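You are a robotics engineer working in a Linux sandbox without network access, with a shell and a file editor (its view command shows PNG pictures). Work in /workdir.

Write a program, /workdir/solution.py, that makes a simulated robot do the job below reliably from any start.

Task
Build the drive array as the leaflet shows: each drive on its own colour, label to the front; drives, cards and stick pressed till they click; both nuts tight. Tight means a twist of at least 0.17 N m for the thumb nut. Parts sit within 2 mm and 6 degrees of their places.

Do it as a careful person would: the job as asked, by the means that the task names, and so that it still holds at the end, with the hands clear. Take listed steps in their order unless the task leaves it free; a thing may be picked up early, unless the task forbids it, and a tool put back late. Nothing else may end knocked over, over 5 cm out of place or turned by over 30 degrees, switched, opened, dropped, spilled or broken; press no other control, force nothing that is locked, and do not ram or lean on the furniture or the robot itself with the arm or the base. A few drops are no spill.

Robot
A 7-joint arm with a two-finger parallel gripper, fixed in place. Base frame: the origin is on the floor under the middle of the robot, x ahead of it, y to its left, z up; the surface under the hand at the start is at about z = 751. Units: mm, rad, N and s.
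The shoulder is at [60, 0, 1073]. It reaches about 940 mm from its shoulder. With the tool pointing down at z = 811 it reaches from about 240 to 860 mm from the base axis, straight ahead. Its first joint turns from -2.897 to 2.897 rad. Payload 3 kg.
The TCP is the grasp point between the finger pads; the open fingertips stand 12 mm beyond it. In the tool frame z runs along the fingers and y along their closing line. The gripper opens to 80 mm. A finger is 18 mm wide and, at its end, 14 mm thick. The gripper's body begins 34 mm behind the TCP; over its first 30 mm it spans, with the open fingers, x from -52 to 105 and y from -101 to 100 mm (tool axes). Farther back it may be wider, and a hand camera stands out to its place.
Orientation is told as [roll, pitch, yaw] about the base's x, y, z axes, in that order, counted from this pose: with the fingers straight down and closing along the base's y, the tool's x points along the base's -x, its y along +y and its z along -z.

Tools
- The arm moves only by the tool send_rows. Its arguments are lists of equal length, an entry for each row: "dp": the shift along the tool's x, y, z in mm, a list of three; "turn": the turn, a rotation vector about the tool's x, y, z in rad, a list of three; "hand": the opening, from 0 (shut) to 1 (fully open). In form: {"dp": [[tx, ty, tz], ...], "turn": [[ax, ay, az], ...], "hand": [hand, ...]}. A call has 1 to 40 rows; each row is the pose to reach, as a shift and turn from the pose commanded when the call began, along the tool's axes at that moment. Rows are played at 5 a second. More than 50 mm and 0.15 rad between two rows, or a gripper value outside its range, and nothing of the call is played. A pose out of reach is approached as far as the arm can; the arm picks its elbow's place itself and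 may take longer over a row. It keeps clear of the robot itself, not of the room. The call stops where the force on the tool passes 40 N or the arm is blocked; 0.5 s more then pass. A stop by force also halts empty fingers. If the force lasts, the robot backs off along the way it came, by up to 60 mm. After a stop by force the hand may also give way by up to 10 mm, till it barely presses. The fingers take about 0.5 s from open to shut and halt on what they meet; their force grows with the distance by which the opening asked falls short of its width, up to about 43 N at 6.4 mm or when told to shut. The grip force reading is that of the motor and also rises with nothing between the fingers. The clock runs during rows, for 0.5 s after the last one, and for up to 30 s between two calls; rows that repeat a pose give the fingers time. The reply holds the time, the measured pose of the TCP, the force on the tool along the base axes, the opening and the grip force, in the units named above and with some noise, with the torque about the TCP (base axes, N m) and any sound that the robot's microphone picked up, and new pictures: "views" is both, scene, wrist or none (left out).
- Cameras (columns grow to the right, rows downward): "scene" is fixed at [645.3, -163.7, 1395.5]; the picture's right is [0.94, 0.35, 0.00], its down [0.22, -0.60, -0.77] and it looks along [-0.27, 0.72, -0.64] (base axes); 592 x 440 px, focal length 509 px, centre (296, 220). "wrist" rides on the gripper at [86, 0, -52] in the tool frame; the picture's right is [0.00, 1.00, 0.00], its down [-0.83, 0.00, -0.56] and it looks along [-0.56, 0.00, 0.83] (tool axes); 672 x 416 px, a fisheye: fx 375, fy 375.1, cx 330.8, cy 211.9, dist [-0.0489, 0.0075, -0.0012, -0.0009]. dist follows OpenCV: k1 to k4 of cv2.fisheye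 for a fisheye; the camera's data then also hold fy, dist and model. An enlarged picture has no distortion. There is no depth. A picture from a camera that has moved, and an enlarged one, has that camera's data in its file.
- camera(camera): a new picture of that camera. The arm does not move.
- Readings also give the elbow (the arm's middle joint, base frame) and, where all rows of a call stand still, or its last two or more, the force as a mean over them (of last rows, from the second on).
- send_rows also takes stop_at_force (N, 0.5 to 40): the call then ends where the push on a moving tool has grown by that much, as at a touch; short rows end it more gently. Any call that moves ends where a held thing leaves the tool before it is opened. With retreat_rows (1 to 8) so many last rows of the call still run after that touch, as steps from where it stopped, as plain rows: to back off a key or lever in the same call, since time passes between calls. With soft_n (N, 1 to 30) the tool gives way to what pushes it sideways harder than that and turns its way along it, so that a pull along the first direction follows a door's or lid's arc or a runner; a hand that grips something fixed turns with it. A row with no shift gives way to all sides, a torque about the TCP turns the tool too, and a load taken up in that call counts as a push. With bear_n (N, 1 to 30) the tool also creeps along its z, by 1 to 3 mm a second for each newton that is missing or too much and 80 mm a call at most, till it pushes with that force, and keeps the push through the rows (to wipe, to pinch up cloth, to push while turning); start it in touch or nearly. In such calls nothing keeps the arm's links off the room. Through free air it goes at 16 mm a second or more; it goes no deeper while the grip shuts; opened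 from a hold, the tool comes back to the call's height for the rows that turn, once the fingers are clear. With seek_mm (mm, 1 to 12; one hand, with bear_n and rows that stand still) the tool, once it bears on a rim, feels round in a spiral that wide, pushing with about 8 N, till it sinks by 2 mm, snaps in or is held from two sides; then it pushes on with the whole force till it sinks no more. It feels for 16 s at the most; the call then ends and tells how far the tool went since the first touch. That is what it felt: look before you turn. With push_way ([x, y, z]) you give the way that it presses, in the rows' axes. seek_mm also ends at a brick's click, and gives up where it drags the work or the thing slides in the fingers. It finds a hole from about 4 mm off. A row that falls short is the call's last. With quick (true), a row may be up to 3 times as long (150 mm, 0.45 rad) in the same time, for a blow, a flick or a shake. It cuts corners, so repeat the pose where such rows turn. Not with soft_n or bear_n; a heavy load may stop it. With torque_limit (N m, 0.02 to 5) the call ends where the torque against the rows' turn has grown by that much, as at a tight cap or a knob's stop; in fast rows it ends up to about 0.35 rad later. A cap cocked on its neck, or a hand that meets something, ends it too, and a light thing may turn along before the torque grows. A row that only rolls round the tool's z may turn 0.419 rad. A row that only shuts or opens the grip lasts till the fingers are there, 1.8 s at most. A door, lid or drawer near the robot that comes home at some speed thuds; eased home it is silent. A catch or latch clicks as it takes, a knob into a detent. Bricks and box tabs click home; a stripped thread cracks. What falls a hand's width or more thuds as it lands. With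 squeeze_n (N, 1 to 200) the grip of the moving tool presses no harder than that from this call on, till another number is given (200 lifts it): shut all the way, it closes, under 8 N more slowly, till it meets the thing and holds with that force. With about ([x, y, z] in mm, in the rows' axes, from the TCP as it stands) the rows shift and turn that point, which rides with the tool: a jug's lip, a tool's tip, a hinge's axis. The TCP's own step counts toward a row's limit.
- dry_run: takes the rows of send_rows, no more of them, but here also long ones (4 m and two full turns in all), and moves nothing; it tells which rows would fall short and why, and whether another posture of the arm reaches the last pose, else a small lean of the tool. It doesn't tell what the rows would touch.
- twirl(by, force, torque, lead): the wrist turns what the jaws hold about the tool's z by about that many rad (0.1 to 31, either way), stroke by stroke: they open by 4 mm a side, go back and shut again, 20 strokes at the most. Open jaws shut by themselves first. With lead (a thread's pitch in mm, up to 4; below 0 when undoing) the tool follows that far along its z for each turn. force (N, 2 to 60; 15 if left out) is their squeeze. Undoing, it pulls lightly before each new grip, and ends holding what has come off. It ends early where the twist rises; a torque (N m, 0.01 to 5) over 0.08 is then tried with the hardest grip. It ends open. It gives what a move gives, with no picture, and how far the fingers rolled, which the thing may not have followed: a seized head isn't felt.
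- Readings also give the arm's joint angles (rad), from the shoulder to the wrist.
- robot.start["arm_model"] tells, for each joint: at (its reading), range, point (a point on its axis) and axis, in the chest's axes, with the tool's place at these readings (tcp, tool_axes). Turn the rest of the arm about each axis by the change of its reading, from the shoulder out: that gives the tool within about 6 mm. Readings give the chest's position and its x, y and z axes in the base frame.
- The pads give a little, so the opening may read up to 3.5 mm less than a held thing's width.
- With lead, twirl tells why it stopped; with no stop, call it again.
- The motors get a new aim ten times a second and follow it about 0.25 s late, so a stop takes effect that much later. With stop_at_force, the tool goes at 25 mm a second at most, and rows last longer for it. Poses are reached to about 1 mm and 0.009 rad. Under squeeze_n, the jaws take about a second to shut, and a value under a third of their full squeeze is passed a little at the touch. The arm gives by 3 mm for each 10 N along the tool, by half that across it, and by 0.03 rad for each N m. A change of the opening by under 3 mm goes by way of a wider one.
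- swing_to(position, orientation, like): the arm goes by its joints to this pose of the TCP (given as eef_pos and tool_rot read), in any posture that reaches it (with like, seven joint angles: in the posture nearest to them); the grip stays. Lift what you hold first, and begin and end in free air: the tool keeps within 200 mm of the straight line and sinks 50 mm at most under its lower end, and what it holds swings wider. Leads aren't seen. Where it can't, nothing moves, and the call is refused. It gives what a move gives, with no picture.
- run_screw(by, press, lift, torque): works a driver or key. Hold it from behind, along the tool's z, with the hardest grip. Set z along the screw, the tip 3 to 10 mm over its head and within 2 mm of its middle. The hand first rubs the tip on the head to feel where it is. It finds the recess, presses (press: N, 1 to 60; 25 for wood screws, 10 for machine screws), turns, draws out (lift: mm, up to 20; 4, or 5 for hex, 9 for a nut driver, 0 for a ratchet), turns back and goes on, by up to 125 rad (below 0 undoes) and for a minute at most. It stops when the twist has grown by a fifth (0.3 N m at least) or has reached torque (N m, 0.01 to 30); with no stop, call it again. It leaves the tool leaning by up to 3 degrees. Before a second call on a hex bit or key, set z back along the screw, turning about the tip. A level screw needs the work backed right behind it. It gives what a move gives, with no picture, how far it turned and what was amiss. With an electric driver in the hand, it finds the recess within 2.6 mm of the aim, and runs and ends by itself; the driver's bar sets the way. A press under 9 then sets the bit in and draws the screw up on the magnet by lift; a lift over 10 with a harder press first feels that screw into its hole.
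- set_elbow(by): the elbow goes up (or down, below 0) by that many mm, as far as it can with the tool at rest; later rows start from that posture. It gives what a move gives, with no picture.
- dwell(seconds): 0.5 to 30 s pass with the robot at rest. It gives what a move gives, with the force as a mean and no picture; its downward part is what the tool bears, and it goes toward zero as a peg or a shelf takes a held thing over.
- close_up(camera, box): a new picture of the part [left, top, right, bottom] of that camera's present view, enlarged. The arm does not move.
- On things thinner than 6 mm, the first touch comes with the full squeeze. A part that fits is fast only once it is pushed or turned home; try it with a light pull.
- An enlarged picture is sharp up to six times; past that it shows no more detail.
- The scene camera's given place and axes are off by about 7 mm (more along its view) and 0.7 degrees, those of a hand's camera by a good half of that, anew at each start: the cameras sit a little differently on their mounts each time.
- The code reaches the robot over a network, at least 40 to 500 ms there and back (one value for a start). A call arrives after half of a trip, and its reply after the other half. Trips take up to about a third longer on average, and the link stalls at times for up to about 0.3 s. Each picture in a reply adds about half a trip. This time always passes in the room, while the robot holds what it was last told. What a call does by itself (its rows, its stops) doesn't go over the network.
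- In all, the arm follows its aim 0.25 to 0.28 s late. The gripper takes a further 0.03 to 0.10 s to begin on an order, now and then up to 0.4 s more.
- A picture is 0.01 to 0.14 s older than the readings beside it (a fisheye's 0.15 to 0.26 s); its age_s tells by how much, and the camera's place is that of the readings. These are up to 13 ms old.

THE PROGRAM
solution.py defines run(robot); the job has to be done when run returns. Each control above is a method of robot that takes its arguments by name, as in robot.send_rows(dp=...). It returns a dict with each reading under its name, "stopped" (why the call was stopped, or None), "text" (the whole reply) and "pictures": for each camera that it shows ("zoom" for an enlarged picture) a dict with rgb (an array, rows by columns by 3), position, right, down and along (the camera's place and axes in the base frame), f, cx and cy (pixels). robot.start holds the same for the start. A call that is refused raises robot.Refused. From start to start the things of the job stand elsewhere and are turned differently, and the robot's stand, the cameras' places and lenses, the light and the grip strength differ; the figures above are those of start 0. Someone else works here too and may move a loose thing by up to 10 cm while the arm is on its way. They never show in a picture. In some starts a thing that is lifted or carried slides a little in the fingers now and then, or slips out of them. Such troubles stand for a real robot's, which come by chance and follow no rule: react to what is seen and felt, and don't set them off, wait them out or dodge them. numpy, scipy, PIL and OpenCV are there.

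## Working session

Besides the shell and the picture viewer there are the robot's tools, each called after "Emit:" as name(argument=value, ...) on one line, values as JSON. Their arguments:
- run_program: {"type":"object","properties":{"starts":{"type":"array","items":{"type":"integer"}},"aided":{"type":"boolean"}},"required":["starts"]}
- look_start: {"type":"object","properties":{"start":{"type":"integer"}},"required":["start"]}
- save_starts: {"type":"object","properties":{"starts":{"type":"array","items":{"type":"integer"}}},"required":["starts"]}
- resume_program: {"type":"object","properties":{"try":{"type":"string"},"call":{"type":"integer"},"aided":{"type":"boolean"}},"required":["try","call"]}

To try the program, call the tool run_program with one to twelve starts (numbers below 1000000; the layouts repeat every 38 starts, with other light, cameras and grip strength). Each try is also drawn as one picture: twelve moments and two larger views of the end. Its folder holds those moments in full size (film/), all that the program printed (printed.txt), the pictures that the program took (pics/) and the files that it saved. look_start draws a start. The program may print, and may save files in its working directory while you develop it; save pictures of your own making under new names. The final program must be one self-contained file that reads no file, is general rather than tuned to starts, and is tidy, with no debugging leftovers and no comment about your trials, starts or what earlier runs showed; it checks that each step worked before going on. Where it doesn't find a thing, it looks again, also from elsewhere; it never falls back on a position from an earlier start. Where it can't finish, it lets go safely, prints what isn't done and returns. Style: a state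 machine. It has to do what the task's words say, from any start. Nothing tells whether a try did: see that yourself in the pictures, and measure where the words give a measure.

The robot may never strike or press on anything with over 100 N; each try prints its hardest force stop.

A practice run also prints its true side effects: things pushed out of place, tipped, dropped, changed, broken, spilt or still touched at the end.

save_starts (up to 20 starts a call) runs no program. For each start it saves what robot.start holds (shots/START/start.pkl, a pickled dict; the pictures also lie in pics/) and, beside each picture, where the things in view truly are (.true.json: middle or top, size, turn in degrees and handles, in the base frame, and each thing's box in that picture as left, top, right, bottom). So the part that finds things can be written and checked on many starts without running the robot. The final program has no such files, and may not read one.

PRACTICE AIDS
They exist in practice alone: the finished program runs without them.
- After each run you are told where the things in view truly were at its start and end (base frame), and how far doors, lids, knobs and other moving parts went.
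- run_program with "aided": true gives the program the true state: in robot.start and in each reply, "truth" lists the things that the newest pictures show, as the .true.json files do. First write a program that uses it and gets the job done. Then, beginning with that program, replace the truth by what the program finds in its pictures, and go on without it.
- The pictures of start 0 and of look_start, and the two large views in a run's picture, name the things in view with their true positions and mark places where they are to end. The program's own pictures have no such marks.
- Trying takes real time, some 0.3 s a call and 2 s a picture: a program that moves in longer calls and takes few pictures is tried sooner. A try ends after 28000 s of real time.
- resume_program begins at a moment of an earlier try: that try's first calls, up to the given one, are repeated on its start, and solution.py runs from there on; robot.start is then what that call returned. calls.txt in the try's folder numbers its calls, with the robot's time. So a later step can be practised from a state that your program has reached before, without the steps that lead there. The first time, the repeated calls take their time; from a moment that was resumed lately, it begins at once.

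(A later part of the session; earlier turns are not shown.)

```bash
cd /workdir; cat src/70_job.py devtail.py dev.sh build.sh lg.sh showfit.py t12.py
```

```text
# ----------------------------------------------------------------------------- the job

class Job:
    """The state machine: each state is a method that returns the next one's name."""

    def __init__(self, robot):
        self.robot, self.arm = robot, Arm(robot)
        self.scene = Scene(self.arm)
        self.scene.carried = None
        self.part = self.plan = self.held = None
        self.state = 'orient'

    def step(self):
        try:
            self.state = getattr(self, self.state)()
        except Trouble as trouble:
            print('trouble', self.part and self.part.name, trouble)
            self.state = 'end'

    def orient(self):
        pictures = [Picture(self.robot.start['pictures'][c], self.arm.pose) for c in ('scene', 'wrist')]
        if not self.scene.orient(pictures) or not self.scene.calibrate():
            raise Trouble('the chassis was not found', 'orient')
        return 'survey'

    def survey(self):
        scene = self.scene
        for _ in range(3):
            missing = [p for p in scene.parts if p.pose is None]
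            if missing:
                scene.survey()
                scene.detect(missing, scene.pictures, scene.room.mat, MAT + 120)
        return 'choose'

    def choose(self):
        self.part = next((p for p in self.scene.parts if not p.done), None)
        return 'locate' if self.part else 'end'

    def free_seats(self, part):
        taken = [p.seat for p in self.scene.parts if p.done and p.kind == part.kind]
        return [seat @ twin for seat in part.seats if all(distance(seat, T) > 5 for T in taken) for twin in part.twins]

    def make_plan(self):
        part, scene = self.part, self.scene
        planner = Planner(scene.room, scene.others(part))
        starts = [part.pose @ twin for twin in part.twins]
        grips = [g for g in part.grips if part.kind != 'nut' or lean_of(g.hold) < 0.01]
        self.plan = planner.plan(part, grips, starts, [scene.chassis @ seat for seat in self.free_seats(part)])
        self.to_seat = True
        if self.plan is None:
            raise Trouble('no grip', 'end')
        return planner

    def free_height(self, tool, opening, least):
        """How far above that pose the hand has room all round, and at least that far."""
        planner = Planner(self.scene.room, self.scene.others(self.part))
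        return next((h for h in np.arange(least, 150, 10) if planner.gap(raised(tool, h), opening) > 7), 150)

    def locate(self):
        part, scene, arm = self.part, self.scene, self.arm
        if part.pose is None:
            raise Trouble('not found', 'survey')
        arm.grip = 80.0
        self.make_plan()
        pictures = [scene.side_look(part, self.plan.start @ self.plan.grip.hold)]
        found = scene.fit_standing(part, pictures, part.pose, 5)
        if found.quality < 0.45:
            raise Trouble('it is not where it was', 'search')
        part.pose = found.pose
        scene.settle_facing(part, scene.pictures + pictures)
        self.make_plan()
        plan = self.plan
        tool, opening = plan.start @ plan.grip.hold, plan.openings[0]
        above = apply(plan.start, part.model.corners)[:, 2].max() - apply(tool, hand_skin(opening))[:, 2].min()
        self.rise = self.free_height(tool, opening, above + 25)
        scene.travel(raised(tool, self.rise))
        pictures.append(scene.close_picture(part, part.pose))
        found = scene.fit_standing(part, pictures, plan.start, 2)
        if scene.fit_standing(part, pictures[1:], found.pose, 1).quality < 0.4:
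            raise Trouble('it is not where it was', 'search')
        part.pose, self.above = found.pose, above
        return 'pick'

    def pick(self):
        part, arm, grip = self.part, self.arm, self.plan.grip
        pose = part.pose
        if part.lifted:
            across = unit((pose @ grip.hold)[:3, 1] * [1, 1, 0])
            pose = frame(pose[:3, 3], rot(across * (across @ np.cross(UP, pose[:3, 2]))) @ rot(UP * yaw_of(pose)))
        tool = pose @ grip.hold
        arm.set_grip(self.plan.openings[0])
        if not arm.lower(tool, PAD, (self.above + 14, self.above + 6, 8, 0)):
            raise Trouble(f'the fingers met something ({arm.stopped})', 'locate')
        error = inverse(arm.pose) @ tool
        arm.set_grip(0)
        if not grip.width - 4.5 < arm.opening < grip.width + 1.5:
            raise Trouble(f'the fingers closed to {arm.opening} mm', 'locate')
        self.held = frame(error[:3, 3] * [1, 0, 1], rot(rotvec(error[:3, :3]) * [0, 1, 0])) @ inverse(grip.hold)
        self.scene.carried = part
        if not arm.feel(raised(arm.aim, max(self.rise - 10, 25)), 5, 12):
            raise Trouble(f'it did not come free ({arm.stopped})', 'locate')
        return 'carry'

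    def outline(self):
        return np.vstack([hand_corners(self.arm.opening), apply(self.held, self.part.model.corners)])

    def measure_held(self, pictures):
        """Fits the part in the fingers, between which it may have slid."""
        part, tool = self.part, pictures[0].tool
        (x, y, z), none = self.held[:3, :3], np.zeros(3)
        turn = 1 / part.model.radius
        basis = np.array([np.r_[x, none], np.r_[z, none], np.r_[none, y * turn],
                          np.r_[y, none], np.r_[none, x * turn], np.r_[none, z * turn]])
        found = fit(pictures, part.model, tool @ self.held, basis, [4, 4, 4], [1, 1, 1, 0.4, 0.3, 0.3],
                    apply(inverse(self.held), PAD), self.scene.others(part))
        return found, inverse(tool) @ found.pose

    def carry(self):
        part, scene, arm, plan = self.part, self.scene, self.arm, self.plan
        part.seat = inverse(scene.chassis) @ plan.end
        tool = plan.end @ inverse(self.held)
        self.rise = self.free_height(tool, arm.opening, part.entry + 20)
        scene.travel(raised(tool, self.rise), self.outline())
        return 'align'

    def align(self):
        part, scene, arm = self.part, self.scene, self.arm
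        pictures = [scene.close_picture(part, arm.pose @ self.held)]
        found, held = self.measure_held(pictures)
        if found.quality < 0.35:
            raise Trouble('it is not in the fingers', 'search')
        self.held = held
        pictures = [arm.picture(apply(scene.chassis, rounded(250, 132, 20)))]
        if scene.refit_chassis(pictures, part.seat[:3, 3], [(part.model, found.pose)]).quality < 0.6:
            raise Trouble('the chassis is not where it was', 'search')
        return 'insert'

    def height_left(self):
        """How far the held part is above its seat."""
        return (self.arm.pose @ self.held)[2, 3] - (self.scene.chassis @ self.part.seat)[2, 3]

    def insert(self):
        part, scene, arm = self.part, self.scene, self.arm
        tool, foot = scene.chassis @ part.seat @ inverse(self.held), self.held[:3, 3]
        arm.heard = ''
        free = arm.lower(tool, foot, part.entry + np.array([13, 7, 2]))
        for level, step in ((part.entry - 5, 1), (6, 4), (-8, 1)):
            if free and self.height_left() > level + 1:
                free = arm.feel(raised(arm.aim, level - self.height_left()), step, 7)
        if part.kind == 'nut':
            return 'tighten'
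        if part.click:
            for force in (15, 30):
                if not arm.heard:
                    arm.feel(raised(arm.aim, -15), 1, force)
        return 'release'

    def release(self):
        part, scene, arm = self.part, self.scene, self.arm
        arm.set_grip(self.plan.openings[1])
        part.done, part.pose, self.held, scene.carried = True, scene.chassis @ part.seat, None, None
        if not arm.feel(raised(arm.aim, self.free_height(arm.aim, arm.grip, 35)), 5, 8):
            raise Trouble(f'the hand caught on something ({arm.stopped})', 'check')
        return 'check'

    def check(self):
        part, scene, arm = self.part, self.scene, self.arm
        arm.grip = 80.0
        arm.follow(line(arm.aim, scene.room.aloft(arm.aim)))
        picture = scene.close_picture(part, part.pose)
        basis = free_basis(part.model)[[3, 0, 1, 2, 4, 5]]
        found = fit([picture], part.model, part.pose, basis, [8], [4, 0.4, 0.4, 0.4, 0.6, 0.6],
                    others=scene.others(part), floor=min(part.entry, 12))
        return 'choose'

    def tighten(self):
        for _ in range(6):
            reply = self.arm.note(self.robot.twirl(by=31, force=25, torque=0.25, lead=1.0))
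            if self.arm.stopped:
                break
        self.arm.grip = min(self.arm.opening, 80.0)
        return 'release'


def run(robot):
    job = Job(robot)
    while job.state != 'end':
        job.step()

# ---- development wrapper
import pickle, time, os, traceback
np.set_printoptions(precision=2, suppress=True, linewidth=220)
LOG=open('log.txt','w'); T0=time.time()
def log(*a): print(*a,file=LOG,flush=True)
def brief(T): return '%s r%s'%(T[:3,3],np.degrees(rotvec(T[:3,:3])))
class Spy:
    def __init__(s,robot,n=0): s.r=robot; s.n=n; s.start=robot.start; s.Refused=robot.Refused; s.job=None; s.pics=0
    def __getattr__(s,name):
        def call(**kw):
            r=getattr(s.r,name)(**kw); s.n+=1
            if 'eef_pos' not in r: s.pics+=1; return r
            extra=[l for l in r['text'].split('\n') if l.split(':')[0] not in ('t','eef_pos','tool_rot','contact_force','wrist_torque','opening','grip_force','joint angles','elbow','chest position','chest axes','mean force','mean torque') and not l.startswith('joints allow')]
            extra=[l[:18] if l.startswith('stopped in row') and 'as much as was asked' in l else l for l in extra]
            if 'heard' in r['text']: extra.append(repr(r.get('heard')))
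            opts={k:(np.round(v,2).tolist()) for k,v in kw.items() if k not in('dp','turn','hand')}
            if opts or extra or (s.job and s.job.held is not None):
                j=s.job; rel=''
                if j and j.held is not None and j.part.seat is not None:
                    T=shifted(frame(r['eef_pos'],Rotation.from_euler('xyz',r['tool_rot']).as_matrix()@TOOL_DOWN),j.arm.bias)@j.held
                    rel='rel '+brief(inverse(j.scene.chassis@j.part.seat)@T)
                log('    #%d %s'%(s.n,name[:5]),len(kw.get('dp',())),opts,'t%.0f'%r['t'],'F',r.get('mean force',r['contact_force']),'Q',r['wrist_torque'],'o',r['opening'],rel,' | '.join(extra)[:260])
            return r
        return call
_fit=fit; FITS=[]
def fit(pictures,model,pose,*a,**k):
    f=_fit(pictures,model,pose,*a,**k)
    if len(pictures)<=2 and pictures[0].dist is None:
        name=next((n for n,m in MODELS.items() if m is model),'?')
        log('    fit',len(FITS),name,len(pictures),'q%.2f'%f.quality,'d',brief(inverse(pose)@f.pose),'sd',f.spread)
        FITS.append(0); pickle.dump((name,[{a:b for a,b in vars(p).items() if a!='tone'} for p in pictures],pose,f.pose,a,{x:y for x,y in k.items() if x!='others'}) if 0 else (name,[dict({a:b for a,b in vars(p).items() if a not in('tone','rgb')},jpg=cv2.imencode('.jpg',p.rgb,[1,95])[1]) for p in pictures],pose,f.pose),open('fit%03d.pkl'%(len(FITS)-1),'wb'))
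    return f
def snapshot(job,spy):
    sc=job.scene; d=dict(n=spy.n,state=job.state,arm={k:v for k,v in vars(job.arm).items() if k not in('robot','chain')},start=spy.start,
        job={k:v for k,v in vars(job).items() if k not in('robot','arm','scene','part','plan')},mat=sc.room.mat,
        scene={k:v for k,v in vars(sc).items() if k not in('arm','parts','room','pictures','carried')},
        parts=[{k:v for k,v in vars(p).items() if k not in('model','jaws','grips')} for p in sc.parts],pics=[{a:b for a,b in vars(p).items() if a!='tone'} for p in sc.pictures])
    if spy.n and os.path.exists('snap0.pkl'): d['pics']=d['start']=None
    pickle.dump(d,open('snap%d.pkl'%(spy.n if d['start'] is None else 0),'wb'))
    if d['start'] is not None: d['pics']=d['start']=None; pickle.dump(d,open('snap%d.pkl'%spy.n,'wb'))
def restore(robot,folder,n):
    z=pickle.load(open(folder+'/snap0.pkl','rb')); d=pickle.load(open(folder+'/snap%d.pkl'%n,'rb'))
    spy=Spy(robot,n); spy.start=z['start']; job=Job(spy); vars(job.arm).update(d['arm']); vars(job).update(d['job']); vars(job.scene).update(d['scene'])
    job.scene.room=Room(job.arm.chain,d['mat'])
    for p,v in zip(job.scene.parts,d['parts']): vars(p).update({k:x for k,x in v.items() if k not in('entry','click','seats')})
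    for v in z['pics']: p=Picture.__new__(Picture); vars(p).update(v); job.scene.pictures.append(p)
    return spy,job
RESUME=None; ONLY=None
def run(robot):
    if RESUME: spy,job=restore(robot,*RESUME)
    else: spy=Spy(robot); job=Job(spy)
    spy.job=job; last=None
    while job.state!='end':
        st=job.state
        if st=='choose':
            snapshot(job,spy)
            if last=='survey':
                log('mount',job.arm.mount,'chassis',brief(job.scene.chassis),'mat',brief(job.scene.room.mat))
                for p in job.scene.parts: log('  ',p.name,None if p.pose is None else brief(p.pose),getattr(p,'facing',''))
            if ONLY: job.scene.parts.sort(key=lambda p:not any(k in p.name for k in ONLY))
            if ONLY and all(p.done for p in job.scene.parts if any(k in p.name for k in ONLY)): break
        log('#%d pic%d %s %s (%.0fs)'%(spy.n,spy.pics,st,job.part.name if job.part and st=='locate' else '',time.time()-T0)) if st!='choose' else 0
        try: job.step()
        except Exception: log(traceback.format_exc()); print('CRASH',traceback.format_exc()[-400:]); break
        if st=='locate' and job.plan: h=job.plan.grip.hold; log('    plan %.1f w%.0f lean%.0f pad'%(job.plan.cost,job.plan.grip.width,np.degrees(lean_of(h))),apply(h,PAD),job.plan.openings,getattr(job.part,'facing',''))
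        last=st
    print('done',sum(p.done for p in job.scene.parts),'real %.0fs'%(time.time()-T0))
#!/bin/bash
# dev.sh [run_folder call] ["only list"]
cd /workdir; ./build.sh devtail.py
if [ -n "$1" ] && [ "$1" != "-" ]; then echo "RESUME=('/workdir/runs/$1',$2)" >> solution.py; fi
if [ -n "$3" ]; then echo "ONLY=$3" >> solution.py; fi
python3 -c "import ast;ast.parse(open('solution.py').read())"
#!/bin/bash
# build.sh [dev tail]
cd /workdir; cat src/*.py > core.py; cat core.py $1 > solution.py
#!/bin/bash
# lg.sh run [from] [to]
sed -e "s/{'stop_at_force': \([0-9.]*\)}/<\1/" -e 's/send_ //' -e 's/np.float64(\(-\?[0-9]*\.[0-9][0-9]\)[0-9]*)/\1/g' -e 's/, / /g' -e 's/  */ /g' -e 's/\[ /[/g' -e 's/ \]/]/g' /workdir/runs/$1/log.txt | sed -n "${2:-1},${3:-\$}p" | cut -c1-${W:-230}
import sys,pickle
from core import *
from PIL import Image
def load(run,n):
    name,pics,p0,p1=pickle.load(open('runs/%s/fit%03d.pkl'%(run,n),'rb'))[:4]
    out=[]
    for v in pics:
        p=Picture.__new__(Picture); vars(p).update(v); p.rgb=cv2.imdecode(v['jpg'],1); out.append(p)
    return name,out,p0,p1
def overlay(p,model,poses,size=448):
    im=np.uint8(255*(p.rgb/255.)**0.7).copy()
    for pose,col in zip(poses,[(0,255,255),(255,0,255),(255,255,0)]):
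        pts,sp=model.seen_edges(apply(inverse(pose),p.eye))
        ok=p.unhidden(apply(pose,pts))
        for a,b in zip(p.project(apply(pose,pts-sp*.25))[ok],p.project(apply(pose,pts+sp*.25))[ok]):
            if np.abs(a).max()<5000 and np.abs(b).max()<5000: cv2.line(im,tuple(np.int32(a*16)),tuple(np.int32(b*16)),col,1,cv2.LINE_AA,4)
    s=size/max(im.shape[:2]); im=cv2.resize(im,None,fx=s,fy=s,interpolation=cv2.INTER_AREA)
    o=np.zeros((size,size,3),np.uint8); o[:im.shape[0],:im.shape[1]]=im; return o
if __name__=='__main__':
    ims=[]; args=sys.argv[2:]; size=448
    if args[-1].startswith('s'): size=int(args.pop()[1:])
    for a in args:
        name,pics,p0,p1=load(sys.argv[1],int(a))
        for p in pics: ims.append(overlay(p,MODELS[name],[p0,p1],size))
    w=min(len(ims),max(1,1350//size))
    while len(ims)%w: ims.append(ims[0]*0)
    Image.fromarray(np.vstack([np.hstack(ims[i:i+w]) for i in range(0,len(ims),w)])).save('tmp/v.png')
from t10 import *
import sys
mats=pickle.load(open('tmp/mats.pkl','rb'))
KEY={'battery':'battery','memory':'memory','card':'controller','filter':'filter','stick':'stick','fan':'fan','comb':'comb','sleeve':'sleeve','plate':'plate','nut':'nut'}
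def layout(s):
    T=truth_all(s); parts=leaflet_parts(); used=[]
    for p in parts:
        key=KEY.get(p.kind) or p.colours[1]+' array'
        c=[t for t in T if key in t['name'] and not any(t is u for u in used)]
        if not c: print('  missing',p.name); continue
        t=c[0]; used.append(t)
        p.pose=flat(*t['centre'][:2],752+p.lifted,np.radians(t['yaw']))@{'comb':flat(2.3,0,0,np.pi),'card':flat(4)}.get(p.kind,np.eye(4))
    t=[t for t in T if 'chassis' in t['name']][0]
    return flat(*t['centre'][:2],752,np.radians(t['yaw'])),[p for p in parts if p.pose is not None]
def obstacles(C,parts,p): return [(MODELS['chassis'],C)]+[(q.model,q.pose) for q in parts if q is not p]+[q.holder for q in parts if q.holder]
def seats_of(C,parts,p): return np.array([C@x@t for x in p.seats if not any(q.done and q.kind==p.kind and distance(q.pose,C@x)<1 for q in parts) for t in p.twins])
def setup(s):
    C,parts=layout(s); room=Room(Chain(pickle.load(open(f'shots/{s}/start.pkl','rb'))),mats[s])
    for p in parts:
        if p.lifted: p.holder=p.holder_at(p.pose)
    return C,parts,room
def tell(p,r):
    h=r.grip.hold; return '%s %.1f w%d l%d o%d z%d'%(p.kind[:4],r.cost,r.grip.width,round(np.degrees(lean_of(h))),np.linalg.norm(apply(h,PAD)[:2]),p.model.height-apply(h,PAD)[2])
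if __name__=='__main__':
  for s in map(int,sys.argv[1:]):
    C,parts,room=setup(s); out=[]; t0=time.time()
    for p in parts:
        pl=Planner(room,obstacles(C,parts,p),p); seats=seats_of(C,parts,p)
        r=pl.plan(p.pose,seats); txt=''
        if np.isfinite(r.cost) and not r.seated:
            txt='VIA '+tell(p,r)+' > '; r=pl.plan(r.end,seats,9)
        if not np.isfinite(r.cost):
            out.append(p.kind.upper()+(' NONE-pick' if np.isinf(pl.choose(p.pose@p.twins,pl.TAKE).cost.min()) else '')+(' NONE-place' if np.isinf(pl.choose(seats,pl.LEAVE).cost.min()) else '')+' r=%d'%np.linalg.norm(p.pose[:2,3]-[60,0])); p.pose=seats[0]
        else:
            if txt or r.cost>2.5 or len(sys.argv)<4: out.append(txt+tell(p,r))
            p.pose=r.end
        p.done=True
    print(s,'%.0fs'%(time.time()-t0),' | '.join(out),flush=True)
```

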